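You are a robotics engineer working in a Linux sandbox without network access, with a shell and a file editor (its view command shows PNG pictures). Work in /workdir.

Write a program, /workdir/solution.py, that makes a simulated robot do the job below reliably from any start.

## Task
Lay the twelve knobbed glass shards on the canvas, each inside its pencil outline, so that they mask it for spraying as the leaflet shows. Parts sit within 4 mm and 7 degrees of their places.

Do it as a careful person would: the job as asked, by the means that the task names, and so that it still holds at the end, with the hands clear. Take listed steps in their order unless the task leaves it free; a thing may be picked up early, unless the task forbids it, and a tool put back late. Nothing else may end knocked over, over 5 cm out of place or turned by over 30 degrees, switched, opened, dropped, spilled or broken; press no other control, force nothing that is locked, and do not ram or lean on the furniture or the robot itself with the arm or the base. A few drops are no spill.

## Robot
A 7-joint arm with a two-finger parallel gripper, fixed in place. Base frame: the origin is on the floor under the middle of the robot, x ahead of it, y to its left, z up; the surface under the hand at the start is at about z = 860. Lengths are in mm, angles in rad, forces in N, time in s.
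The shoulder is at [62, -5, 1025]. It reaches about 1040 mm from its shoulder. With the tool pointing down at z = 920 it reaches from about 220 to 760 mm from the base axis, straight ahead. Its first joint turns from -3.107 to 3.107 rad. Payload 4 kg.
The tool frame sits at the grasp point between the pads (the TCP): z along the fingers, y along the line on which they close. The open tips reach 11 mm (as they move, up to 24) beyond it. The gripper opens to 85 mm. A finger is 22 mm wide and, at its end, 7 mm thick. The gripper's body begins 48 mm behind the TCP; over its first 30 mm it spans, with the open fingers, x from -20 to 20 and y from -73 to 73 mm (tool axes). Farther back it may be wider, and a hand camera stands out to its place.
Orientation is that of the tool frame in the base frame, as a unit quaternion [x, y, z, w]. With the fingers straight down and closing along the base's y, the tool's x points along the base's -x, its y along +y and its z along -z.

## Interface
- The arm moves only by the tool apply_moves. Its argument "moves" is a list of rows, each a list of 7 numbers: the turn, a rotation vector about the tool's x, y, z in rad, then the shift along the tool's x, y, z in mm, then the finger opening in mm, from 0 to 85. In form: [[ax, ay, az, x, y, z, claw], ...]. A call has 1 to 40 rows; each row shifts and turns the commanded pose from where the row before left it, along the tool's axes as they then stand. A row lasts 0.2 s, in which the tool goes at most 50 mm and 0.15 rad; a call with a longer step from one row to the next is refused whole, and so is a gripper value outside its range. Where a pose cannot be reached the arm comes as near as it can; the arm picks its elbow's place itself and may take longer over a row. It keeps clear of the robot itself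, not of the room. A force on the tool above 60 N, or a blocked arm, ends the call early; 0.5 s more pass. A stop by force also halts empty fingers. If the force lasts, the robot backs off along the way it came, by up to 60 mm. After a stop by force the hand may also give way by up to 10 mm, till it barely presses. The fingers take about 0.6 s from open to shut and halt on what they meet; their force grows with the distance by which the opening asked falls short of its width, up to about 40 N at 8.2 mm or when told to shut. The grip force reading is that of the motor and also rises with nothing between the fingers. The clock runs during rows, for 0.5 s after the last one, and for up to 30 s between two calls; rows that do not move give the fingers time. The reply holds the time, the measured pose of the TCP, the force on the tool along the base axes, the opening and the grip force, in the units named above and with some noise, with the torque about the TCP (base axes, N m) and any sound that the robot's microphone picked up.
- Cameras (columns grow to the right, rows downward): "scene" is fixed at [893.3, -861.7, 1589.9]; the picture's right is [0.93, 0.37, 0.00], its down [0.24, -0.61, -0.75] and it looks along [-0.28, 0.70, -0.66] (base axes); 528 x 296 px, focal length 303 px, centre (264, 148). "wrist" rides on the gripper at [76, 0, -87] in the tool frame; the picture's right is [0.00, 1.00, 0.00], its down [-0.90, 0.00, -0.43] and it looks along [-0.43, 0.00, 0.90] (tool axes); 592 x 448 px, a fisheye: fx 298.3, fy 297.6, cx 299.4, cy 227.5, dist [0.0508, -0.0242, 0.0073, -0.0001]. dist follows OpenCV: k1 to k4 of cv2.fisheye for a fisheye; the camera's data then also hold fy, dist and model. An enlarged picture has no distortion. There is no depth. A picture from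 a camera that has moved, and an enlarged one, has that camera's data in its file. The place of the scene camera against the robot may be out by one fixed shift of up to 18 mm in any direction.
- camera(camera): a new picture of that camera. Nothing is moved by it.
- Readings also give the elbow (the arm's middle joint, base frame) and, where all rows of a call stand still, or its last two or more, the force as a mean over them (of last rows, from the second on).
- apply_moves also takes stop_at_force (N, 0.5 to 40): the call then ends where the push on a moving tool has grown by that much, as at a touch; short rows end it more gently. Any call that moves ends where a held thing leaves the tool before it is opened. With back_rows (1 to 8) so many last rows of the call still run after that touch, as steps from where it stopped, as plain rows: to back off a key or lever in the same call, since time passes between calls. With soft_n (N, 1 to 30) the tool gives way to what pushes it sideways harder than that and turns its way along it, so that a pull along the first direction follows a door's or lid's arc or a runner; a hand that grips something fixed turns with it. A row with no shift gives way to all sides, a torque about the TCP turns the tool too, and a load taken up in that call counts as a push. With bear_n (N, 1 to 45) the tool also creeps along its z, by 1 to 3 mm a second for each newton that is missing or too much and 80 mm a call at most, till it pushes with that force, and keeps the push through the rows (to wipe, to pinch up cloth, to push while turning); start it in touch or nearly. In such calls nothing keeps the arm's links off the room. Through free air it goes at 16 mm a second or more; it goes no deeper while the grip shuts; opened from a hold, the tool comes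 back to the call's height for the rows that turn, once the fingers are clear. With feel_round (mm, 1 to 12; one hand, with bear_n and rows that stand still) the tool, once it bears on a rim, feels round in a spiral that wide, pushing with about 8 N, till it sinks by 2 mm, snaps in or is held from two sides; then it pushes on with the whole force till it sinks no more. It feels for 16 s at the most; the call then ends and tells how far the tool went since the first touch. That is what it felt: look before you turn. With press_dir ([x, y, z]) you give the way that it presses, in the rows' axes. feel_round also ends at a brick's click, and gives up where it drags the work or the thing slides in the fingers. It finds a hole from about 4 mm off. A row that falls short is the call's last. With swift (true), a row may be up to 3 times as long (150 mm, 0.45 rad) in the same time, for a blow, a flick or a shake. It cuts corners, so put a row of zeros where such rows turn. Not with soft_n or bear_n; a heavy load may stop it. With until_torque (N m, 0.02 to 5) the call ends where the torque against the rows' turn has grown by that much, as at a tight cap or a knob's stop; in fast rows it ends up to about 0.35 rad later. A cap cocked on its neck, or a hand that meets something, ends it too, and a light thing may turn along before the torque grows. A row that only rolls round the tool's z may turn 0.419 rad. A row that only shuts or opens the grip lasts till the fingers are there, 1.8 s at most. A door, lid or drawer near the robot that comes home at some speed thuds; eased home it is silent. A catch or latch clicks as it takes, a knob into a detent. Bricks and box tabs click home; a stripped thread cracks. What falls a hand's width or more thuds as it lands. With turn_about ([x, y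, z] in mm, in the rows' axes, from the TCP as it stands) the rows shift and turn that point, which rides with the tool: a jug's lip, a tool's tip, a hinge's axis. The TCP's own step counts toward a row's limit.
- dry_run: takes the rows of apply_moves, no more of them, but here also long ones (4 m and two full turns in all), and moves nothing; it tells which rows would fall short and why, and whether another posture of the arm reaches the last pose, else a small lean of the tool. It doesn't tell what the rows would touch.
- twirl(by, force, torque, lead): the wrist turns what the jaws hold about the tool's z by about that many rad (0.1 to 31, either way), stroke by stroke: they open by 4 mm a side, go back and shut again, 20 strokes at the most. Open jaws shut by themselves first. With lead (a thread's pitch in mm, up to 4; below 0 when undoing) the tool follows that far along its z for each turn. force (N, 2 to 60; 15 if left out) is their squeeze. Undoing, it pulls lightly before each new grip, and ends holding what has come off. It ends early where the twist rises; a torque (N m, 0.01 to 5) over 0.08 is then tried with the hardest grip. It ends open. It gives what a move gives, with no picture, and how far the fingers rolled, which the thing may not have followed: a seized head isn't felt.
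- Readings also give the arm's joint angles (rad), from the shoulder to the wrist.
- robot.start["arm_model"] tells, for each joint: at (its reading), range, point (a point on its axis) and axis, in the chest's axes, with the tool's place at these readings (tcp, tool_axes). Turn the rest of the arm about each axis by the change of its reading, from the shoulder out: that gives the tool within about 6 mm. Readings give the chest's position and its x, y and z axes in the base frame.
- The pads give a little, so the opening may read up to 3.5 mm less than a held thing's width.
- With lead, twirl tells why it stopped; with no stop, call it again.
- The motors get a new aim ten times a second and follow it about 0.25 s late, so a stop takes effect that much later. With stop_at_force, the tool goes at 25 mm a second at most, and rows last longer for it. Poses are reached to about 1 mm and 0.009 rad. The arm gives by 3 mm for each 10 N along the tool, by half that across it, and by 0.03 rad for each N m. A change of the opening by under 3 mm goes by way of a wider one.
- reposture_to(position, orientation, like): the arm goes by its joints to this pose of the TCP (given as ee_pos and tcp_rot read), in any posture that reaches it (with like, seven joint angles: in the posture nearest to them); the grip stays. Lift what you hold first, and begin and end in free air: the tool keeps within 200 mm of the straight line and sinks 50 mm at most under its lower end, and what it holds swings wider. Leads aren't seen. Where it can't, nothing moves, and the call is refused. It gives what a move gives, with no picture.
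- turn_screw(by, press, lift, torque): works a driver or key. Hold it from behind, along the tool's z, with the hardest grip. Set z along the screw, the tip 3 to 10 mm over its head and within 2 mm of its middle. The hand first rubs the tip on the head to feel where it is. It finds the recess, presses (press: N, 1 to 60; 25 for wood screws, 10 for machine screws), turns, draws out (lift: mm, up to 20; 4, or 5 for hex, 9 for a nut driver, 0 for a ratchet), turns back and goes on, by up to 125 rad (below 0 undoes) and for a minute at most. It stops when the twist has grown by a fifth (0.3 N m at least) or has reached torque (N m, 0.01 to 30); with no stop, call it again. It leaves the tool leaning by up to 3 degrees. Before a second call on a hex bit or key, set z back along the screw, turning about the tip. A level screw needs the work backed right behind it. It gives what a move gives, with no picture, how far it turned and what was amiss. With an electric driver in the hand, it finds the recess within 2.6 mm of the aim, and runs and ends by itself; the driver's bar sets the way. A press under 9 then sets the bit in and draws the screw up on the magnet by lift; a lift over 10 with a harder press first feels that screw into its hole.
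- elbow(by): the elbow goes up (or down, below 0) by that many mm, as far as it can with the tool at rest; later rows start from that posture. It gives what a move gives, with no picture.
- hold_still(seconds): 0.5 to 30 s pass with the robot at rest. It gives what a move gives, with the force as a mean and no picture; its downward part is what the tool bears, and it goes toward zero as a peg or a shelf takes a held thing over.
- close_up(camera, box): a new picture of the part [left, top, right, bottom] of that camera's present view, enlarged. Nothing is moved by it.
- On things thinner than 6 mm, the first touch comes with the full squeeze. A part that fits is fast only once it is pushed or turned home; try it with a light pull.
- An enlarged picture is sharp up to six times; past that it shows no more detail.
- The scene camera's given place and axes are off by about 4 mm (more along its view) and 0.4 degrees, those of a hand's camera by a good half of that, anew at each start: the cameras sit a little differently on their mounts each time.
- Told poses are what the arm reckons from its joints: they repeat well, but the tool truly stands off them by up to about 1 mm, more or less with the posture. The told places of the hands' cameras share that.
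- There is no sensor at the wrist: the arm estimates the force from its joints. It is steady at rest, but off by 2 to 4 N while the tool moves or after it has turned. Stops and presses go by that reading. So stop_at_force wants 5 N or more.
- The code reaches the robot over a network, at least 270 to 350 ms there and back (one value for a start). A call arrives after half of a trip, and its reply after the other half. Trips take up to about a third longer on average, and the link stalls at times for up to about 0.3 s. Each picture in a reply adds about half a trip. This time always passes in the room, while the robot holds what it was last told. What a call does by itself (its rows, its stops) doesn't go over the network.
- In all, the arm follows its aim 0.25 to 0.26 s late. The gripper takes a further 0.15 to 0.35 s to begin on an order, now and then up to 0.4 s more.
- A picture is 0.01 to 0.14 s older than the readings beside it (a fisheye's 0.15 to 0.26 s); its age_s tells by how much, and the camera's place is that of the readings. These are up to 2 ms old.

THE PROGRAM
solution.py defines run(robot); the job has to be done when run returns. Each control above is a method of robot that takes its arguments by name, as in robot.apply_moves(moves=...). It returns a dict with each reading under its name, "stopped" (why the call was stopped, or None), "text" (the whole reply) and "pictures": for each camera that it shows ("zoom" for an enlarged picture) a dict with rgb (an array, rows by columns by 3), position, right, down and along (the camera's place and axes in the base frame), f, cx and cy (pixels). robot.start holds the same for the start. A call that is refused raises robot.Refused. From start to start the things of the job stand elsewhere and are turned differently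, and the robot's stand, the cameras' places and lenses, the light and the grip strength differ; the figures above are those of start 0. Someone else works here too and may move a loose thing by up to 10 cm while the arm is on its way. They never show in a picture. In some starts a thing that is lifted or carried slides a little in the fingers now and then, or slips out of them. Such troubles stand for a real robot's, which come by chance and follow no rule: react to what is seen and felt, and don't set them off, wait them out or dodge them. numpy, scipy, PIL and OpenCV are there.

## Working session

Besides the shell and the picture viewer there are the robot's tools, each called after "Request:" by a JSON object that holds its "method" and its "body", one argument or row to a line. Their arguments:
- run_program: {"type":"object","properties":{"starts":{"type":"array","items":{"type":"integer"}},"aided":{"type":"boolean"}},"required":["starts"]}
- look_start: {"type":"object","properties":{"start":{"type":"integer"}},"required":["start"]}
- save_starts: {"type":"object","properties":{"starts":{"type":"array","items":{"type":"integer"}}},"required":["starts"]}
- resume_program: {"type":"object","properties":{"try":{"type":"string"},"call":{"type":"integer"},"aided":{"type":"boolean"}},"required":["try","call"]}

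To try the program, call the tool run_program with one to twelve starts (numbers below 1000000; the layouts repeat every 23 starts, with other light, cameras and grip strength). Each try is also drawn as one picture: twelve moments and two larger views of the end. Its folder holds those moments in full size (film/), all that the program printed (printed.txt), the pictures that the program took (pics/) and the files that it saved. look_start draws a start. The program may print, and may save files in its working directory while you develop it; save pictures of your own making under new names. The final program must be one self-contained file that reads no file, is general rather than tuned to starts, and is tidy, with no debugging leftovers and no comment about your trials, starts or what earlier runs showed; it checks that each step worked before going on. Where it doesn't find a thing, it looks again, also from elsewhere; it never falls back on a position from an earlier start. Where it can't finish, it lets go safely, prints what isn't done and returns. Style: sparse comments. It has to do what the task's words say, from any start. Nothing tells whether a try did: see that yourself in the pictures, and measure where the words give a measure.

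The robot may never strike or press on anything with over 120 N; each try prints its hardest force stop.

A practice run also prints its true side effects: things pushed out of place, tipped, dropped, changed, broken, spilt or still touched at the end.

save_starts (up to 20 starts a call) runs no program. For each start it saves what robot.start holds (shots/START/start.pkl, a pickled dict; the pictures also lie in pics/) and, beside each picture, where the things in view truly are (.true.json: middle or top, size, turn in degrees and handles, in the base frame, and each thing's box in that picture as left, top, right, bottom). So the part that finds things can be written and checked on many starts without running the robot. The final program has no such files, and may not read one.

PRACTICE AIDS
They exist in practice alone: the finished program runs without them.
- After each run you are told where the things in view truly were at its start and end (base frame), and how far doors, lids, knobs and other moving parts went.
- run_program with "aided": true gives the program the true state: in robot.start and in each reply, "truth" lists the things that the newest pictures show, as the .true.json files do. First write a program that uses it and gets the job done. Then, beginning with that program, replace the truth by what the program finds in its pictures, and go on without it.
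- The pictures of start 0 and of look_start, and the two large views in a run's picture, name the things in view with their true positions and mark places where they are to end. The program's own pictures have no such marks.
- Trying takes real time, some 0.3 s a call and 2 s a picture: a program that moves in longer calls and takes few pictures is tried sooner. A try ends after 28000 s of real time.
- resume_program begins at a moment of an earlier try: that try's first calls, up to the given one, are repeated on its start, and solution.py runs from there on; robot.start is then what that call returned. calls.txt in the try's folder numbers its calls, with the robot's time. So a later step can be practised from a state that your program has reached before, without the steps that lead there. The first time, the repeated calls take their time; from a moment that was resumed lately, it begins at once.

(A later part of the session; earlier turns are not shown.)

```bash
cd /workdir && cat build.sh && wc -l src/*.py && cat src/d_job.py
```

```text
#!/bin/bash
cd /workdir
{ cat src/a_model.py; echo; echo; cat src/b_vision.py; echo; echo; cat src/c_plan.py; echo; echo; cat src/d_job.py; } > core.py
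cp core.py solution.py
if [ "$1" != final ]; then cat src/dev.py $2 >> solution.py; fi
python3 -c "import solution"
  158 src/a_model.py
  397 src/b_vision.py
  203 src/c_plan.py
  552 src/d_job.py
   74 src/dev.py
 1384 total
class Retry(Exception):
    pass


@dataclass(eq=False)
class Shard:
    kind: int
    pose: np.ndarray
    support: dict
    sure: bool = False

    def overlaps(self, kind, pose):
        flats = [placed(p, SHAPES[k].corners)[:, :2].astype(np.float32)
                 for k, p in ((kind, pose), (self.kind, self.pose))]
        return cv2.intersectConvexConvex(*flats)[0] > 2


class Hand:
    """Moves the tool and takes pictures."""

    def __init__(self, robot):
        self.robot = robot
        self.reading = robot.start
        self.arm = Arm(robot.start)
        self.room = Room(self.arm)
        self.fisheye = robot.start["pictures"]["wrist"]
        self.mount = np.eye(4)
        self.offset = np.zeros(3)
        self.claw = WIDE
        self.shards = []
        self.held = self.hold = self.source = None

    @property
    def tool(self):
        """The tool's pose, made to agree with the told places of the hand's camera."""
        return frame(self.offset) @ tool_of(self.reading)

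    @property
    def gap(self):
        return self.reading["finger_gap"]

    def lying(self, but=None):
        return [shard.pose for shard in self.shards if shard not in (but, self.held)]

    def has_knob(self):
        return 2 * KNOB_R - 5 < self.gap < 2 * KNOB_R + 4

    def send(self, rows, **options):
        """Run rows; tells whether they ran to their end."""
        rows = [[*map(float, row), self.claw] for row in rows]
        for first in range(0, len(rows), 40):
            if not self.note(self.robot.apply_moves(moves=rows[first:first + 40], **options)):
                return False
        return True

    def note(self, reading):
        self.reading, stopped = reading, reading["stopped"]
        if self.held:
            self.held.pose = self.tool @ self.hold
            if stopped and self.has_knob():
                self.reading = {**self.robot.hold_still(seconds=0.5), "stopped": stopped}
            if not self.has_knob():
                self.held.pose[2, 3] = self.ground(origin(self.held.pose)) + GLASS
                self.held.sure, self.held = False, None
                raise Retry("the shard slipped out of the fingers")
        return not stopped

    def trail(self, stops, stride):
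        """Poses, one to a row, of straight and eased legs through the stops."""
        trail = [self.tool]
        for stop in stops:
            a, b = self.room.coordinates(trail[-1]), self.room.coordinates(stop)
            count = steps(a, b, stride, 0.1)
            while True:
                share = np.linspace(0, 1, count + 1)
                share -= 0.35 * np.sin(2 * np.pi * share) / (2 * np.pi)
                leg = self.room.poses(a + share[:, None] * (b - a))
                if norm(turn_of(inv(leg[:-1]) @ leg[1:]), axis=1).max() < 0.14:
                    break
                count += 1
            trail.extend(leg[1:])
        return np.array(trail[1:])

    def before_sag(self, trail):
        """How many poses can be passed before the elbow needs raising."""
        room = self.room
        best = room.upright_clearance(trail)
        foreseen = room.arm_clearance(*self.arm.follow(self.reading["joint angles"], trail))
        return np.append(foreseen < np.minimum(best - 2, 28), True).argmax()

    def move(self, stops, stride=28.0, **options):
        """Go through the poses, raising the elbow wherever it would come near something."""
        trail, least = self.trail(stops, stride), 0
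        while True:
            part, trail = np.split(trail, [max(least, self.before_sag(trail))])
            if len(part):
                poses = np.array([self.tool, *part, part[-1]])
                hops = inv(poses[:-1]) @ poses[1:]
                if not self.send(np.hstack([turn_of(hops), origin(hops)]).round(5), **options):
                    return False
                distance, angle = apart(self.tool, part[-1])
                if distance > 8 or angle > 0.08:
                    raise Retry("the arm fell short")
            if not len(trail):
                return True
            if not self.note(self.robot.elbow(by=200)):
                return False
            trail, least = np.vstack([self.trail(trail[:1], stride), trail[1:]]), 3

    def set_claw(self, opening):
        if opening != self.claw:
            self.claw = opening
            self.send(np.zeros((2, 6)))

    def travel(self, goal):
        load = placed(self.hold, SHAPES[self.held.kind].underside) if self.held else None
        stops = self.room.route(self.tool, goal, max(self.gap, self.claw), self.lying(), load)
        if stops is None:
            raise Retry("no free way")
        if not self.move(stops):
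            raise Retry(f"stopped on the way ({self.reading['stopped']})")

    def ground(self, point):
        """About how high a shard rests at this place."""
        on_canvas = (abs(placed(inv(self.room.canvas), point)[:2]) < FRAME).all()
        return self.room.table + (CANVAS_H if on_canvas else BOARD_H - 1)

    def view(self, picture):
        lack = picture["position"] - origin(self.tool @ CAMERA)
        self.offset = np.clip(self.offset + 0.4 * lack, -2, 2)
        return View(picture, self.mount, self.gap)

    def wide_view(self):
        return self.view(self.robot.camera(camera="wrist")["pictures"]["wrist"])

    def zoom(self, point, half):
        """An enlarged picture of `half` mm around the point."""
        local = placed(inv(self.tool @ CAMERA @ self.mount), point)
        size = np.array(self.fisheye["rgb"].shape[1::-1])
        middle = np.clip(project(self.fisheye, local), 0, size)
        reach = 0.92 * self.fisheye["f"] * np.arctan(half / norm(local))
        box = np.clip([middle - reach, middle + reach], 0, size).astype(int).ravel().tolist()
        return self.view(self.robot.close_up(camera="wrist", box=box)["pictures"]["zoom"])

    def facing(self, point, distance, yaws, pitches):
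        """Tool poses whose camera sees the point from this far, clear of the fingers."""
        sight = unit(np.array([0, -0.2, 1.0])) * distance
        tools = pointing(self.room.bearing(point) + np.array(yaws), np.array(pitches))
        return frame(point) @ tools @ frame(-placed(CAMERA, sight))

    def look(self, point, half, distance, unlike=()):
        """Go and take a picture from above, or from another side than the views in `unlike`."""
        room = self.room
        yaws, pitches = grid(span(2.4, 0.3), np.arange(-0.3, 0.95, 0.13)).T
        tools = np.vstack([self.facing(point, distance + more, yaws, pitches) for more in (0, 60)])
        sights = origin(tools @ CAMERA) - point
        cost = room.cost(tools, room.clearance(tools, self.claw, self.lying()) - 10)
        cost += 0.005 * norm(sights, axis=1) + 2 * np.arccos(unit(sights)[:, 2].clip(-1, 1))
        cost += 0.3 * norm(turn_of(inv(self.tool) @ tools), axis=1)
        cost += 3 * (room.to_tall(point + sights[:, None] * grid([0.3, 0.5, 0.7])).min(1) < 15)
        for view in unlike:
            parallax = np.arccos((unit(sights) @ unit(view.eye - point)).clip(-1, 1))
            cost += 8 * np.maximum(0.4 - parallax, 0)
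        if not np.isfinite(cost.min()):
            raise Retry("no place to look from")
        self.travel(tools[cost.argmin()])
        return self.zoom(point, half)


class Job(Hand):
    GRIPS, PITCHES = grips([0, 0.15, 0.3, 0.42, 0.54, 0.62, 0.7, 0.78, 0.86, -0.15, -0.3])
    HOVER = KNOB_H + GLASS + 12
    LIKELY, CERTAIN = 0.3, 0.5
    TRIES = 10

    def do(self):
        self.unwind()
        self.find_station()
        self.survey(0)
        tries, checked, troubled = [0] * len(KINDS), False, False
        while True:
            kind = next((k for k in self.missing() if tries[k] < self.TRIES), None)
            if kind is None and checked:
                break
            try:
                checked = kind is None
                if not checked:
                    tries[kind] += 1
                    if not self.advance(kind):
                        tries[kind] += self.TRIES // 2
                if checked or troubled:
                    troubled = False
                    self.inspect()
            except Retry as trouble:
                print(f"Trying again: {trouble}.")
                troubled = True
                self.let_go()

    def lookout(self, bearing, radius=400):
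        """A tool pose over all that stands on the table, with the camera facing outwards."""
        turn = frame((*self.room.shoulder[:2], TABLE_Z), Z * bearing)
        return turn @ frame((radius, 0, 330)) @ pointing(0, 0.5)

    def unwind(self):
        """Rise clear of the table and take a posture with every joint near mid-range."""
        rise = max(0, TABLE_Z + 350 - self.tool[2, 3])
        lifts = int(rise / 25) + 1
        if not self.send([(0, 0, 0, *self.tool[2, :3] * rise / lifts)] * lifts):
            raise GiveUp("the arm is blocked")
        bearing = float(self.room.bearing(origin(self.tool)))
        for radius in (400, 340, 460):
            goal = raised(self.lookout(bearing, radius), 20)
            with suppress(self.robot.Refused):
                if self.note(self.robot.reposture_to(
                        position=origin(goal).tolist(), like=[bearing, 0, 0, 1.5, 0, 1.2, 0],
                        orientation=Rotation.from_rotvec(turn_of(goal)).as_quat().tolist())):
                    return
        raise GiveUp("the arm cannot take its working posture")

    def find_station(self):
        """Find the canvas, the leaflet and the cans from high up."""
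        room = self.room
        self.claw = WIDE
        for radius in (400, 480, 330):
            views = []
            for bearing in (1.05, 0.7, 0.3, -0.75, -0.2):
                self.travel(self.lookout(bearing, radius))
                views.append(self.wide_view())
            middle = np.append(room.shoulder[:2], room.table) + X * 450
            room.leaflet = find_leaflet(views, middle)
            rough = find_frame(views, middle + Z * CANVAS_H)
            if rough is None or room.leaflet is None:
                continue
            room.cans = find_cans(views, middle)
            canvas, support = self.calibrate(rough) if room.canvas is None else self.refit(rough)
            if support > 0.6:
                room.canvas, room.table = canvas, canvas[2, 3] - CANVAS_H
                return
        raise GiveUp("the canvas and its leaflet were not found")

    def calibrate(self, rough):
        """Measure the canvas and the camera's mount together, from several sides."""
        yaws, pitches = (0, 0, 1.5, 1.5, -1.5, -1.5), (0.5, -0.1, -0.1, 0.5, 0.5, -0.1)
        views, seen = [], []
        self.mount[:] = np.eye(4)
        tools = self.facing(origin(rough), 250, yaws, pitches)
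        for tool in tools[self.room.clearance(tools, self.claw, []) > 12]:
            self.travel(tool)
            views.append(self.zoom(origin(rough), 135))
            rough = match_lines(views[-1], rough, 12, (0,) if seen else (0, np.pi))
            seen.append(origin(rough))
        if len(views) < 3:
            return rough, 0
        slopes = np.vstack([np.hstack([np.eye(3), -view.told[:3, :3]]) for view in views])
        step = robust_step(slopes, (seen - origin(rough)).ravel(), 2.0,
                           np.array([0, 0, 0, 0.02, 0.02, 0.02]), np.zeros(6))
        self.mount[:] = frame(step[3:])
        return fit_canvas(views, frame(step[:3]) @ rough, [1.5] * 8, calibrate=True)

    def refit(self, rough):
        """Measure a canvas that has moved, with shards on it or not."""
        if np.cos(yaw_of(rough) - yaw_of(self.room.canvas)) < 0:
            rough = rough @ frame(turn=Z * np.pi)
        return fit_canvas([self.look(origin(rough), 170, 290)], rough, (10, 6, 3, 1.5, 1.5))

    def canvas_stays(self, view, kind):
        """Whether the view shows the outline of this kind where it is expected."""
        canvas, support = fit_canvas([view], self.room.canvas)
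        return support > 0.65 and self.misfit(kind, canvas @ SHAPES[kind].home) < 1.3

    def survey(self, attempt):
        """Look over the table all round the canvas; each attempt looks from elsewhere."""
        self.claw = WIDE
        spots = np.array([(-160, -340, 0), (60, -320, 0), (110, 0, 0), (80, 290, 0),
                          (-20, 450, 0), (-160, 340, 0)]) - Z * CANVAS_H
        for spot in placed(self.room.canvas, spots + circle(3)[attempt % 3] * 90 * (attempt > 0)):
            with suppress(Retry):
                self.take_stock(self.look(spot, 205, 385))

    def knobs_in(self, view, height):
        """Rays to the knobs in a view, less those printed on the leaflet."""
        rays = find_knobs(view, height + GLASS + KNOB_H / 2)
        along = np.arange(0, 500, 5)[:, None]
        return [ray for ray in rays if self.room.to_leaflet(
            view.eye + ray * np.minimum(along, (height + 10 - view.eye[2]) / ray[2])).min() > 0]

    def off_ray(self, shard, view, ray):
        return norm(np.cross(placed(shard.pose, KNOB) - view.eye, ray))

    def take_stock(self, view):
        """Note the shards in a view that are not yet known."""
        for ray in self.knobs_in(view, self.room.table + BOARD_H):
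            if any(self.off_ray(shard, view, ray) < 12 for shard in self.shards):
                continue
            knob = view.eye + ray * (self.room.canvas[2, 3] - view.eye[2]) / ray[2]
            knob += ray * (self.ground(knob) + GLASS + KNOB_H / 2 - knob[2]) / ray[2]
            fits = identify([view], knob, KINDS, stances([0]), RESTING)
            kind = max(fits, key=lambda k: fits[k][1])
            self.shards.append(Shard(kind, fits[kind][0], {k: fit[1] for k, fit in fits.items()}))

    def examine(self, shard):
        """Look closely at a shard; if it is gone, forget it and look around. Gives a view."""
        self.claw = OPEN
        knob = placed(shard.pose, KNOB)
        half = SHAPES[shard.kind].radius + 25
        others = [other for other in self.shards if other is not shard]
        views, sights = [], []
        for _ in range(4):
            view = self.look(knob, half, 190, views)
            if shard.sure and not views and self.confirm(shard, view):
                return view
            views.append(view)
            rays = [ray for ray in self.knobs_in(view, shard.pose[2, 3] - GLASS)
                    if self.off_ray(shard, view, ray) < min(
                        [35] + [self.off_ray(other, view, ray) for other in others])]
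            if rays:
                sights.append((view.eye, min(rays, key=lambda r: self.off_ray(shard, view, r))))
            elif not sights:
                break
            if len(sights) < 2:
                continue
            knob = crossing(sights, knob)
            for tilts in ([0], [0.3, 0.55, 0.8]):
                fits = identify(views, knob, KINDS, stances(tilts), FREE)
                kind = max(fits, key=lambda k: fits[k][1])
                if fits[kind][1] > self.CERTAIN:
                    for other in others:
                        other.sure &= other.kind != kind
                    shard.kind, shard.pose, shard.sure = kind, fits[kind][0], True
                    return view
        self.shards.remove(shard)
        view = self.look(knob, 190, 330)
        self.take_stock(view)
        return view

    def confirm(self, shard, view):
        """Update a known shard from one view, if it still lies about where it was."""
        pose, support = fit_shard([view], shard.kind, shard.pose, STEADY)
        shard.sure = support > self.LIKELY
        if shard.sure:
            shard.pose = pose
        return shard.sure

    def locate(self, kind):
        """The shard of this kind, freshly seen, or None."""
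        surveys = 0
        for _ in range(25):
            options = [shard for shard in self.shards if shard.kind == kind or not shard.sure]
            if options:
                shard = max(options, key=lambda s: (s.sure, s.kind == kind, s.support.get(kind, 0)))
                self.examine(shard)
                if shard in self.shards and shard.kind == kind:
                    return shard
            elif surveys < 3:
                surveys += 1
                self.survey(surveys)
            else:
                break
        return None

    def home(self, kind):
        return self.room.canvas @ SHAPES[kind].home

    def misfit(self, kind, pose, goal=None):
        """How far, seen from above, the worst corner is from its place."""
        goal = self.home(kind) if goal is None else goal
        off = placed(pose, SHAPES[kind].corners) - placed(goal, SHAPES[kind].corners)
        return norm(off[:, :2], axis=1).max()

    def is_home(self, shard):
        level = tilt_of(shard.pose) < 0.07 and shard.pose[2, 3] < self.home(shard.kind)[2, 3] + 5
        return shard.sure and level and self.misfit(shard.kind, shard.pose) < 2.3

    def missing(self):
        done = {shard.kind for shard in self.shards if self.is_home(shard)}
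        return [kind for kind in KINDS if kind not in done]

    def squatters(self, shard):
        """The other shards that lie on this one's outline."""
        return [other for other in self.shards
                if other is not shard and other.overlaps(shard.kind, self.home(shard.kind))]

    def topmost(self, shard):
        """The shard itself, or the one that has to come off it first."""
        covers = [other for other in self.shards if other.pose[2, 3] > shard.pose[2, 3]
                  and other.overlaps(shard.kind, shard.pose)]
        return self.topmost(covers[0]) if covers else shard

    def advance(self, kind):
        """Lay this kind's shard, or clear its way. Tells whether anything could be done."""
        wanted = self.locate(kind)
        if wanted is None or self.is_home(wanted):
            return wanted is not None
        shard = self.topmost((self.squatters(wanted) + [wanted])[0])
        if not shard.sure:
            self.examine(shard)
            return True
        due = shard.kind <= kind and not self.squatters(shard)
        plan = due and self.plan(shard, [self.home(shard.kind)])
        plan = plan or self.plan(shard, self.parking(shard))
        if not plan:
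            return False
        self.pick(shard, plan[0])
        self.put(plan[1])
        if not self.canvas_stays(self.examine(shard), shard.kind):
            self.find_station()
            self.inspect()
        return True

    def plan(self, shard, goals):
        """The handiest grip and goal for moving the shard, or None."""
        room, others = self.room, self.lying(shard)

        def cost(tools, gap, rise):
            least = [room.clearance(raised(tools, up), gap, others) for up in (0, rise / 2, rise)]
            return room.cost(tools, np.min(least, axis=0))

        taking = cost(shard.pose @ self.GRIPS, OPEN, self.lift(shard)) + 1.5 * abs(self.PITCHES)
        able = np.isfinite(taking)
        if not able.any() or not len(goals):
            return None
        costs = np.array([taking[able] + cost(goal @ self.GRIPS[able], LOOSE, self.HOVER)
                          + norm(origin(goal) - origin(shard.pose)) / 400 for goal in goals])
        goal, grip = np.unravel_index(costs.argmin(), costs.shape)
        return (self.GRIPS[able][grip], goals[goal]) if np.isfinite(costs.min()) else None

    def parking(self, shard):
        """Free, level places where the shard can be put down for a new grip."""
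        room, radius = self.room, SHAPES[shard.kind].radius
        side = np.sign(placed(inv(room.canvas), origin(shard.pose))[1])
        middle = placed(room.canvas, np.array([0, side * 290, BOARD_H - CANVAS_H]))
        self.claw = WIDE
        view = self.look(middle, 200, 350)
        self.take_stock(view)
        spots = middle + grid(span(150, 10), span(150, 10), [0])
        goals = (frame(spots)[:, None] @ frame(turn=np.outer(np.arange(12) * np.pi / 6, Z)))
        goals = goals.reshape(-1, 4, 4)
        shape = SHAPES[shard.kind]
        under = placed(goals, np.vstack([shape.underside + Z * GLASS,
                                         (shape.points + 7 * shape.normals)[::2]]))
        own = norm(under[..., :2] - shard.pose[:2, 3], axis=-1).min(1) < 3
        dark = view.sample(view.grey, under) < 0.55 * np.percentile(view.grey, 90)
        busy = np.maximum(view.sample(view.green, under), view.sample(view.wood, under)) > 0.6
        free = view.sees(under).all(1) & (busy.sum(1) == 0) & (dark.mean(1) > 0.93) & ~own
        free &= norm(origin(goals) - origin(shard.pose), axis=1) > radius
        goals = raised(goals[free], GLASS)
        reach = norm(origin(goals)[:, :2] - room.shoulder[:2], axis=1)
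        goals = goals[np.argsort(np.maximum(reach, 600) + room.random.uniform(0, 30, len(goals)))]
        return goals[:40]

    def lift(self, shard):
        """How far to lift a shard so that it passes over the knobs around it."""
        lowest = placed(shard.pose, SHAPES[shard.kind].underside)[:, 2].min()
        return max(self.ground(origin(shard.pose)) + self.HOVER - lowest, 20)

    def pick(self, shard, grip):
        self.claw = OPEN
        self.travel(shard.pose @ raised(grip, 30))
        view = self.zoom(origin(shard.pose), SHAPES[shard.kind].radius + 15)
        if not self.confirm(shard, view):
            raise Retry("the shard is not where it was")
        shard.sure = False
        if not self.move([shard.pose @ raised(grip, 20), shard.pose @ grip], 5, stop_at_force=10):
            raise Retry("the fingers met something")
        self.set_claw(SHUT)
        if not self.has_knob():
            raise Retry("the fingers missed the knob")
        self.held, self.hold, self.source = shard, inv(self.tool) @ shard.pose, shard.pose
        self.hold[1, 3] = 0
        shard.sure = True
        if not self.move([raised(self.tool, self.lift(shard))], 12):
            raise Retry("stopped while lifting")

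    def sight_held(self):
        """See how the shard sits in the fingers."""
        shard = self.held
        view = self.zoom(origin(shard.pose), SHAPES[shard.kind].radius + 15)
        pose, support = fit_held(view, shard.kind, shard.pose, self.tool[:3, 1])
        if support > self.CERTAIN:
            shard.pose, self.hold = pose, inv(self.tool) @ pose

    def put(self, goal):
        shard = self.held
        self.travel(raised(goal, self.HOVER) @ inv(self.hold))
        self.sight_held()
        self.move([raised(goal, up) @ inv(self.hold) for up in (self.HOVER - 3, GLASS + 3)], 8)
        self.sight_held()
        for attempt in range(3):
            self.move([raised(goal, up) @ inv(self.hold) for up in (GLASS + 2, -0.7)], 2,
                      stop_at_force=8)
            self.sight_held()
            if attempt == 2 or self.misfit(shard.kind, shard.pose, goal) < 1.3:
                break
            self.move([raised(self.tool, GLASS + 2)])
        lack = inv(goal) @ shard.pose
        shard.pose = goal @ frame(origin(lack) * (1, 1, 0), Z * yaw_of(lack))
        shard.sure = lack[2, 3] < 2.5
        self.release()

    def release(self):
        self.held = None
        if self.claw < LOOSE:
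            self.set_claw(LOOSE)
        self.move([raised(self.tool, 30)], 10)

    def let_go(self):
        """Put back what is held and draw the open hand up."""
        with suppress(Retry):
            if self.held:
                return self.put(self.source)
        with suppress(Retry):
            if self.held:
                self.held.sure = False
                self.move([raised(self.tool, self.room.table - self.held.pose[2, 3])], 5,
                          stop_at_force=8)
        with suppress(Retry):
            self.release()

    def inspect(self):
        """Check the canvas and every shard on it once more."""
        self.claw = WIDE
        for side, corner in ((-1, 6), (1, 8)):
            view = self.look(placed(self.room.canvas, Y * side * 55), 115, 260)
            if not self.canvas_stays(view, corner):
                self.find_station()
            for shard in self.shards:
                x, y, _ = placed(inv(self.room.canvas), origin(shard.pose))
                if shard.sure and abs(x) < FRAME[0] and 0 < y * side < FRAME[1]:
                    pose, support = fit_shard([view], shard.kind, shard.pose, STEADY)
                    moved = self.misfit(shard.kind, pose, shard.pose) > 1.5
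                    shard.sure = support > self.LIKELY and not moved


def crossing(sights, near):
    """The point closest to all lines of sight."""
    across = [np.eye(3) - np.outer(ray, ray) for _, ray in sights]
    pull = sum(plane @ eye for plane, (eye, _) in zip(across, sights))
    return np.linalg.solve(sum(across) + 0.002 * np.eye(3), pull + 0.002 * near)


def run(robot):
    job = Job(robot)
    try:
        job.do()
    except (GiveUp, Retry, robot.Refused) as trouble:
        print(f"Stopping: {trouble}.")
        job.let_go()
    missing = job.missing()
    if missing:
        print("Not laid (numbered in the leaflet's order):", [kind + 1 for kind in missing])
    else:
        print("All twelve shards lie inside their outlines.")
```

```bash
cd /workdir && cat src/a_model.py && cat src/c_plan.py
```

```text
"""Lay the twelve knobbed glass shards inside their pencil outlines on the canvas."""
from contextlib import suppress
from dataclasses import dataclass
from itertools import accumulate, product

import cv2
import numpy as np
from numpy.linalg import inv, norm
from scipy.spatial.transform import Rotation

# The leaflet's pattern in mm from the canvas's middle, two shards to a step, in its order.
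OUTLINES = [
    [(-33.4, -117.0), (-23.2, -76.4), (-58.6, -32.2), (-87.0, -43.7), (-87.0, -117.0)],
    [(-7.7, -7.6), (-87.0, 54.2), (-87.0, -39.4)],
    [(-21.9, -71.4), (-7.0, -11.3), (-54.4, -30.5)],
    [(-55.9, 34.9), (-11.1, 64.6), (-14.8, 117.0), (-87.0, 117.0), (-87.0, 59.0)],
    [(29.4, -54.4), (-3.0, -12.8), (-17.0, -69.2)],
    [(-6.4, -3.8), (-10.8, 60.2), (-52.6, 32.4)],
    [(78.6, -117.0), (32.2, -57.7), (-18.2, -73.6), (-29.0, -117.0)],
    [(33.5, 43.3), (-7.0, 64.2), (-2.2, -2.5)],
    [(36.0, 46.4), (87.0, 111.6), (87.0, 117.0), (-10.6, 117.0), (-7.1, 68.9)],
    [(51.2, -2.3), (38.3, 42.6), (0.3, -5.9)],
    [(87.0, 0.1), (87.0, 104.9), (41.4, 46.6), (55.4, -2.0)],
    [(83.8, -117.0), (87.0, -117.0), (87.0, -3.7), (-0.1, -9.7)],
]
GLASS, KNOB_R, KNOB_H = 4.0, 8.0, 20.0
CLOTH, FRAME, CANVAS_H, LIP = (90.0, 120.0), (110.0, 140.0), 32.0, 2.0
BOARD_H = 6.0
LEAFLET_HALF, LEAFLET_DEEP, LEAFLET_TOP = 210.0, 193.0, (-153.0, 265.0)
LEAFLET_PANELS = [(-147, -56, 29, 87), (64, 139, 21, 78), (-86, -14, 128, 159), (16, 87, 121, 159)]
CAN_R, CAN_H = 34.0, 200.0
TABLE_Z = 860.0

WIDE, OPEN, LOOSE, SHUT = 85.0, 30.0, 23.0, 6.0
X, Y, Z = np.eye(3)


class GiveUp(Exception):
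    pass


def unit(v):
    return v / np.maximum(norm(v, axis=-1, keepdims=True), 1e-9)


def dot(a, b):
    return (a * b).sum(-1)


def ramp(v, low, high):
    return np.clip((v - low) / (high - low), 0, 1)


def frame(shift=(0, 0, 0), turn=(0, 0, 0)):
    """Pose(s) as 4 x 4 matrices from shift(s) and rotation vector(s)."""
    shift, turn = np.broadcast_arrays(np.asarray(shift, float), np.asarray(turn, float))
    pose = np.zeros(shift.shape[:-1] + (4, 4))
    pose[..., :3, :3] = Rotation.from_rotvec(turn.copy()).as_matrix()
    pose[..., :3, 3] = shift
    pose[..., 3, 3] = 1
    return pose


def tool_of(reading):
    return frame(reading["ee_pos"], Rotation.from_quat(reading["tcp_rot"]).as_rotvec())


def origin(pose):
    return pose[..., :3, 3]


def turn_of(pose):
    return Rotation.from_matrix(pose[..., :3, :3]).as_rotvec()


def yaw_of(pose):
    return np.arctan2(pose[..., 1, 0], pose[..., 0, 0])


def tilt_of(pose):
    return np.arccos(np.clip(pose[..., 2, 2], -1, 1))


def turned(pose, vectors):
    return vectors @ np.swapaxes(pose[..., :3, :3], -1, -2)


def placed(pose, points):
    return turned(pose, points) + (origin(pose)[:, None] if pose.ndim == 3 else origin(pose))


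def raised(pose, height):
    return frame(Z * height) @ pose


def apart(a, b):
    """Distance and angle between two poses."""
    return norm(origin(a) - origin(b)), norm(turn_of(inv(a) @ b))


def grid(*axes):
    return np.stack(np.meshgrid(*axes, indexing="ij"), -1).reshape(-1, len(axes)).astype(float)


def span(half, step):
    return np.linspace(-half, half, 2 * int(round(half / step)) + 1)


def circle(count):
    angle = np.arange(count) * 2 * np.pi / count
    return np.c_[np.cos(angle), np.sin(angle), 0 * angle]


def rectangle(half, grow=0.0):
    return np.array([(-1, -1), (1, -1), (1, 1), (-1, 1)]) * np.add(half, grow)


def rim(corners, step, trim=1.5):
    """Points along a counter-clockwise polygon, and their outward normals."""
    corners = np.c_[corners, np.zeros(len(corners))]
    points, normals = [], []
    for a, b in zip(corners, np.roll(corners, -1, 0)):
        length = norm(b - a)
        if length > 2 * trim:
            at = np.linspace(trim, length - trim, max(2, int(length / step)))
            points.append(a + at[:, None] * unit(b - a))
            normals.append(np.tile(np.cross(unit(b - a), Z), (len(at), 1)))
    return np.vstack(points), np.vstack(normals)


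def tip_reach(gap):
    """How far the finger tips reach beyond the TCP at this opening."""
    return np.sqrt(57.0 ** 2 - (gap / 2 - 6) ** 2) - 33.0


class Shape:
    """One shard; its frame is on top of the glass, at the foot of the knob."""

    def __init__(self, outline):
        moments = cv2.moments(np.array(outline, np.float32))
        middle = np.array([moments["m10"], moments["m01"]]) / moments["m00"]
        self.home = frame((*middle, GLASS))
        flat = np.array(outline) - middle
        self.corners = np.c_[flat, np.zeros(len(flat))]
        self.radius = norm(flat, axis=1).max()
        self.points, self.normals = rim(flat, 2.0)
        points, normals = rim(flat, self.radius / 7, 5.0)
        self.inside = points - 2 * normals
        self.outside = points + 2.5 * normals - Z * GLASS / 2
        edge = rim(flat, 14.0, 0.0)[0]
        self.underside = np.vstack([edge, edge[::2] * 0.6, [0 * Z]]) - Z * GLASS


SHAPES = [Shape(outline) for outline in OUTLINES]
KINDS = range(len(SHAPES))
KNOB = Z * KNOB_H / 2
DOWN = frame(turn=X * np.pi)
CAMERA = frame((76, 0, -87), -Y * 0.445) @ frame(turn=Z * np.pi / 2)
def hand_balls(gap):
    """The hand as balls (x, y, z, radius) in the tool's frame."""
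    tip, inner = tip_reach(gap), gap / 2
    finger = np.vstack([grid([-7.5, 0, 7.5], [inner + 4], [tip - 4, tip - 12, tip - 20], [4.5]),
                        grid([-3, 3], [inner + 8], [tip - 15], [6]),
                        grid([-3, 3], [inner + 9], [tip - 30], [9]),
                        grid([-8, 8], [inner + 12], [tip - 50], [14]),
                        [(0, inner + 32, tip - 60, 17), (0, 50, -68, 25), (55, 25, -160, 30)]])
    body = [(0, 0, -78, 38), (0, 0, -115, 43), (76, 0, -100, 27), (50, 0, -125, 28)]
    wrist = grid([0], [0], [-160, -200, -240, -280, -315], [49])
    return np.vstack([finger, finger * (1, -1, 1, 1), body, wrist])


def pointing(yaw, pitch):
    """The tool pointing down, its x along `yaw`, then pitched so that the camera rises."""
    return frame(turn=np.multiply.outer(yaw, Z)) @ DOWN @ frame(turn=np.multiply.outer(pitch, Y))


def grips(pitches):
    """Tool poses in a shard's frame that pinch its knob with the tips just off the glass."""
    yaw, pitch = grid(np.arange(36) * np.pi / 18, pitches).T
    crossing = 15.0
    tip_height = 2.5 + 11 * abs(np.sin(pitch))
    back = tip_reach(2 * KNOB_R) - (crossing - tip_height) / np.cos(pitch)
    return frame(Z * crossing) @ pointing(yaw, pitch) @ frame(-np.outer(back, Z)), pitch


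def outside(*excesses):
    """Signed distance to a solid, from the distances beyond its bounds along each axis."""
    excesses = np.array(np.broadcast_arrays(*excesses))
    return norm(np.maximum(excesses, 0), axis=0) + np.minimum(excesses.max(0), 0)


class Arm:
    """Foresees the arm's posture: left to itself, it turns its joints as little as it can."""

    def __init__(self, start):
        model, chest = start["arm_model"], start["chest position"]
        self.rest, self.ranges = np.array(model["at"]), np.array(model["range"])
        self.joints, self.axes = np.add(model["point"], chest), unit(np.array(model["axis"]))
        self.tool = frame(np.add(model["tcp"], chest), turn_of(tool_of(start)))

    def forward(self, angles):
        links = frame(self.joints, self.axes * (angles - self.rest)[:, None]) @ frame(-self.joints)
        chain = np.array(list(accumulate(links, np.matmul)))
        return (chain[-1] @ self.tool, placed(chain, self.joints[:, None])[:, 0],
                turned(chain, self.axes[:, None])[:, 0])

    def follow(self, angles, tools):
        """Elbow, wrist and slack to the joints' ends at each pose of a trail."""
        angles, postures = np.array(angles), []
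        tool, joints, axes = self.forward(angles)
        for goal in tools:
            for _ in range(2):
                slopes = np.hstack([np.cross(axes, origin(tool) - joints), axes]).T
                lack = np.r_[origin(goal) - origin(tool), turn_of(goal @ inv(tool))]
                angles = angles + np.clip(np.linalg.pinv(slopes) @ lack, -0.4, 0.4)
                tool, joints, axes = self.forward(angles)
            slack = 150 * ((self.ranges - angles[:, None]) * (-1, 1)).min()
            postures.append((joints[3], joints[5], slack))
        return map(np.array, zip(*postures))


class Room:
    """What the arm can reach and what it must keep off."""

    TIGHT, AMPLE = 4.0, 22.0

    def __init__(self, arm):
        self.shoulder = np.append(arm.joints[0, :2], arm.joints[1, 2])
        chain = np.vstack([arm.joints[1::2], origin(arm.tool)])
        self.upper, self.fore, self.hand = norm(np.diff(chain, axis=0), axis=1)
        self.table = TABLE_Z
        self.canvas = self.leaflet = None
        self.cans = []
        self.random = np.random.default_rng(0)

    def bearing(self, points):
        return np.arctan2(points[..., 1] - self.shoulder[1], points[..., 0] - self.shoulder[0])

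    def posture(self, tools):
        """Elbow (at its highest), wrist, slack to the joints' ends and wrist roll."""
        wrist = origin(tools) - tools[:, :3, 2] * self.hand
        stretch = norm(wrist - self.shoulder, axis=1)
        way = unit(wrist - self.shoulder)
        ahead = (self.upper ** 2 - self.fore ** 2 + stretch ** 2) / (2 * stretch)
        rise = np.sqrt(np.maximum(self.upper ** 2 - ahead ** 2, 0))
        elbow = self.shoulder + way * ahead[:, None] + unit(Z - way * way[:, 2:]) * rise[:, None]
        forearm = unit(wrist - elbow)
        hinge = unit(np.cross(forearm, tools[:, :3, 2]))
        bend = np.arccos(np.clip(dot(forearm, tools[:, :3, 2]), -1, 1))
        roll = np.arctan2(dot(hinge, tools[:, :3, 0]), -dot(hinge, tools[:, :3, 1]))
        slack = np.min([2 * (self.upper + self.fore - 6 - stretch), stretch - 280,
                        250 * (2.02 - bend), 150 * (bend - 0.2), 100 * (2.85 - abs(roll)),
                        60 * dot(hinge, unit(np.cross(Z, way)))], axis=0)
        return elbow, wrist, slack, roll

    def to_leaflet(self, points):
        x, y, z = np.moveaxis(placed(inv(self.leaflet), points), -1, 0)
        side = np.stack([x, z], -1)
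        corners = np.array([(0, 0), LEAFLET_TOP, (-LEAFLET_DEEP, 0)])
        near, within = np.inf, True
        for a, b in zip(corners, corners[1:]):
            share = np.clip((side - a) @ (b - a) / dot(b - a, b - a), 0, 1)
            near = np.minimum(near, norm(side - a - share[..., None] * (b - a), axis=-1))
            within &= (side - a) @ (b[1] - a[1], a[0] - b[0]) < 0
        return outside(np.where(within, -near, near), abs(y) - LEAFLET_HALF)

    def to_tall(self, points):
        distance = np.full(points.shape[:-1], np.inf)
        if self.leaflet is not None:
            distance = self.to_leaflet(points)
        for foot in self.cans:
            off = points - foot
            can = outside(norm(off[..., :2], axis=-1) - CAN_R - 3, off[..., 2] - CAN_H)
            distance = np.minimum(distance, can)
        return distance

    def to_low(self, points, shards):
        distance = points[..., 2] - self.table
        if self.canvas is not None:
            x, y, z = np.moveaxis(placed(inv(self.canvas), points), -1, 0)
            distance = np.minimum(distance, outside(abs(x) - FRAME[0], abs(y) - FRAME[1], z))
        low = points[..., 2] < self.table + 120
        for pose in shards:
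            x, y, z = placed(inv(pose), points[low]).T
            knob = outside(np.hypot(x, y) - KNOB_R, abs(z - KNOB_H / 2) - KNOB_H / 2)
            distance[low] = np.minimum(distance[low], knob)
        return distance

    def arm_clearance(self, elbow, wrist, slack):
        shares = np.linspace(0.2, 1, 25)[:, None]
        arm = np.hstack([self.shoulder + (elbow - self.shoulder)[:, None] * shares,
                         elbow[:, None] + (wrist - elbow)[:, None] * shares[::3]])
        return np.minimum(slack, self.to_tall(arm).min(1) - 47)

    def upright_clearance(self, tools):
        """The arm's room with its elbow raised, which may leave it a little to either side."""
        elbow, wrist, slack, _ = self.posture(tools)
        sway = unit(np.cross(Z, wrist - self.shoulder)) * 33
        return np.min([self.arm_clearance(elbow + way, wrist, slack) for way in (sway, -sway)], axis=0)

    def clearance(self, tools, gap, shards, load=None):
        """The least room at each tool pose; a mm beside low things counts as four."""
        balls = hand_balls(gap)
        if load is not None:
            balls = np.vstack([balls, np.c_[load, np.zeros(len(load))]])
        hand, radii = placed(tools, balls[:, :3]), balls[:, 3]
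        return np.min([self.upright_clearance(tools),
                       (self.to_tall(hand) - radii).min(1),
                       4 * (self.to_low(hand, shards) - radii).min(1)], axis=0)

    def cost(self, tools, clearance):
        """How awkward each tool pose is; infinite where there is no room."""
        squeeze = 1 - ramp(clearance, self.TIGHT, self.AMPLE)
        roll = self.posture(tools)[3]
        return np.where(clearance < self.TIGHT, np.inf, 3 * squeeze ** 2 + 0.1 * roll ** 2)

    def coordinates(self, tool):
        """A tool pose as place, lean, and yaw from its bearing: these blend without a wrap."""
        axis = np.cross(-Z, tool[:3, 2])
        lean = unit(axis) * np.arctan2(norm(axis), -tool[2, 2])
        yaw = yaw_of(frame(turn=-Z * self.bearing(origin(tool))) @ frame(turn=-lean) @ tool)
        return np.r_[origin(tool), lean, yaw]

    def poses(self, coordinates):
        yaw = coordinates[:, 6] + self.bearing(coordinates)
        return frame(coordinates[:, :3], coordinates[:, 3:6]) @ pointing(yaw, 0 * yaw)

    def detours(self, a, b):
        up, out = np.eye(7)[2], np.eye(7)[0]
        yield []
        for lift, swing in product((0, 30, 70, 130, 220), (0, 1, 2)):
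            top = max(a[2], b[2]) + lift
            over = [end + up * (top - end[2]) for end in (a, b)]
            front = max(a[0], b[0], self.shoulder[0] + 400 + 60 * swing)
            around = [end + out * (front - end[0]) for end in over] if swing else []
            yield over[:1] + around + over[1:]
        for _ in range(150):
            ends = [a + up * self.random.uniform(0, 60), b + up * self.random.uniform(0, 60)]
            middle = a + (b - a) * self.random.random(7) + up * self.random.uniform(0, 200)
            yield [ends[0], middle + self.random.normal(0, (90, 90, 0, 0.2, 0.2, 0, 0.5)), ends[1]]

    def route(self, start, goal, gap, shards, load=None):
        """Way points from `start` to `goal` with room all along, or None."""
        ends = self.clearance(np.array([start, goal]), gap, shards, load).min()
        a, b = self.coordinates(start), self.coordinates(goal)
        best, most = None, min(self.TIGHT, ends) - 2
        for detour in self.detours(a, b):
            stops = np.array([a, *detour, b])
            trail = np.vstack([np.linspace(p, q, steps(p, q, 7, 0.07) + 1)
                               for p, q in zip(stops, stops[1:])])
            room = self.clearance(self.poses(trail), gap, shards, load).min()
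            if room > most:
                best, most = stops[1:], room
            if room >= min(self.AMPLE, ends) - 2:
                break
        return None if best is None else self.poses(best)


def steps(a, b, length, angle):
    turn = norm(b[3:6] - a[3:6]) + abs(b[6] - a[6])
    return int(max(norm(b[:3] - a[:3]) / length, turn / angle)) + 1
```

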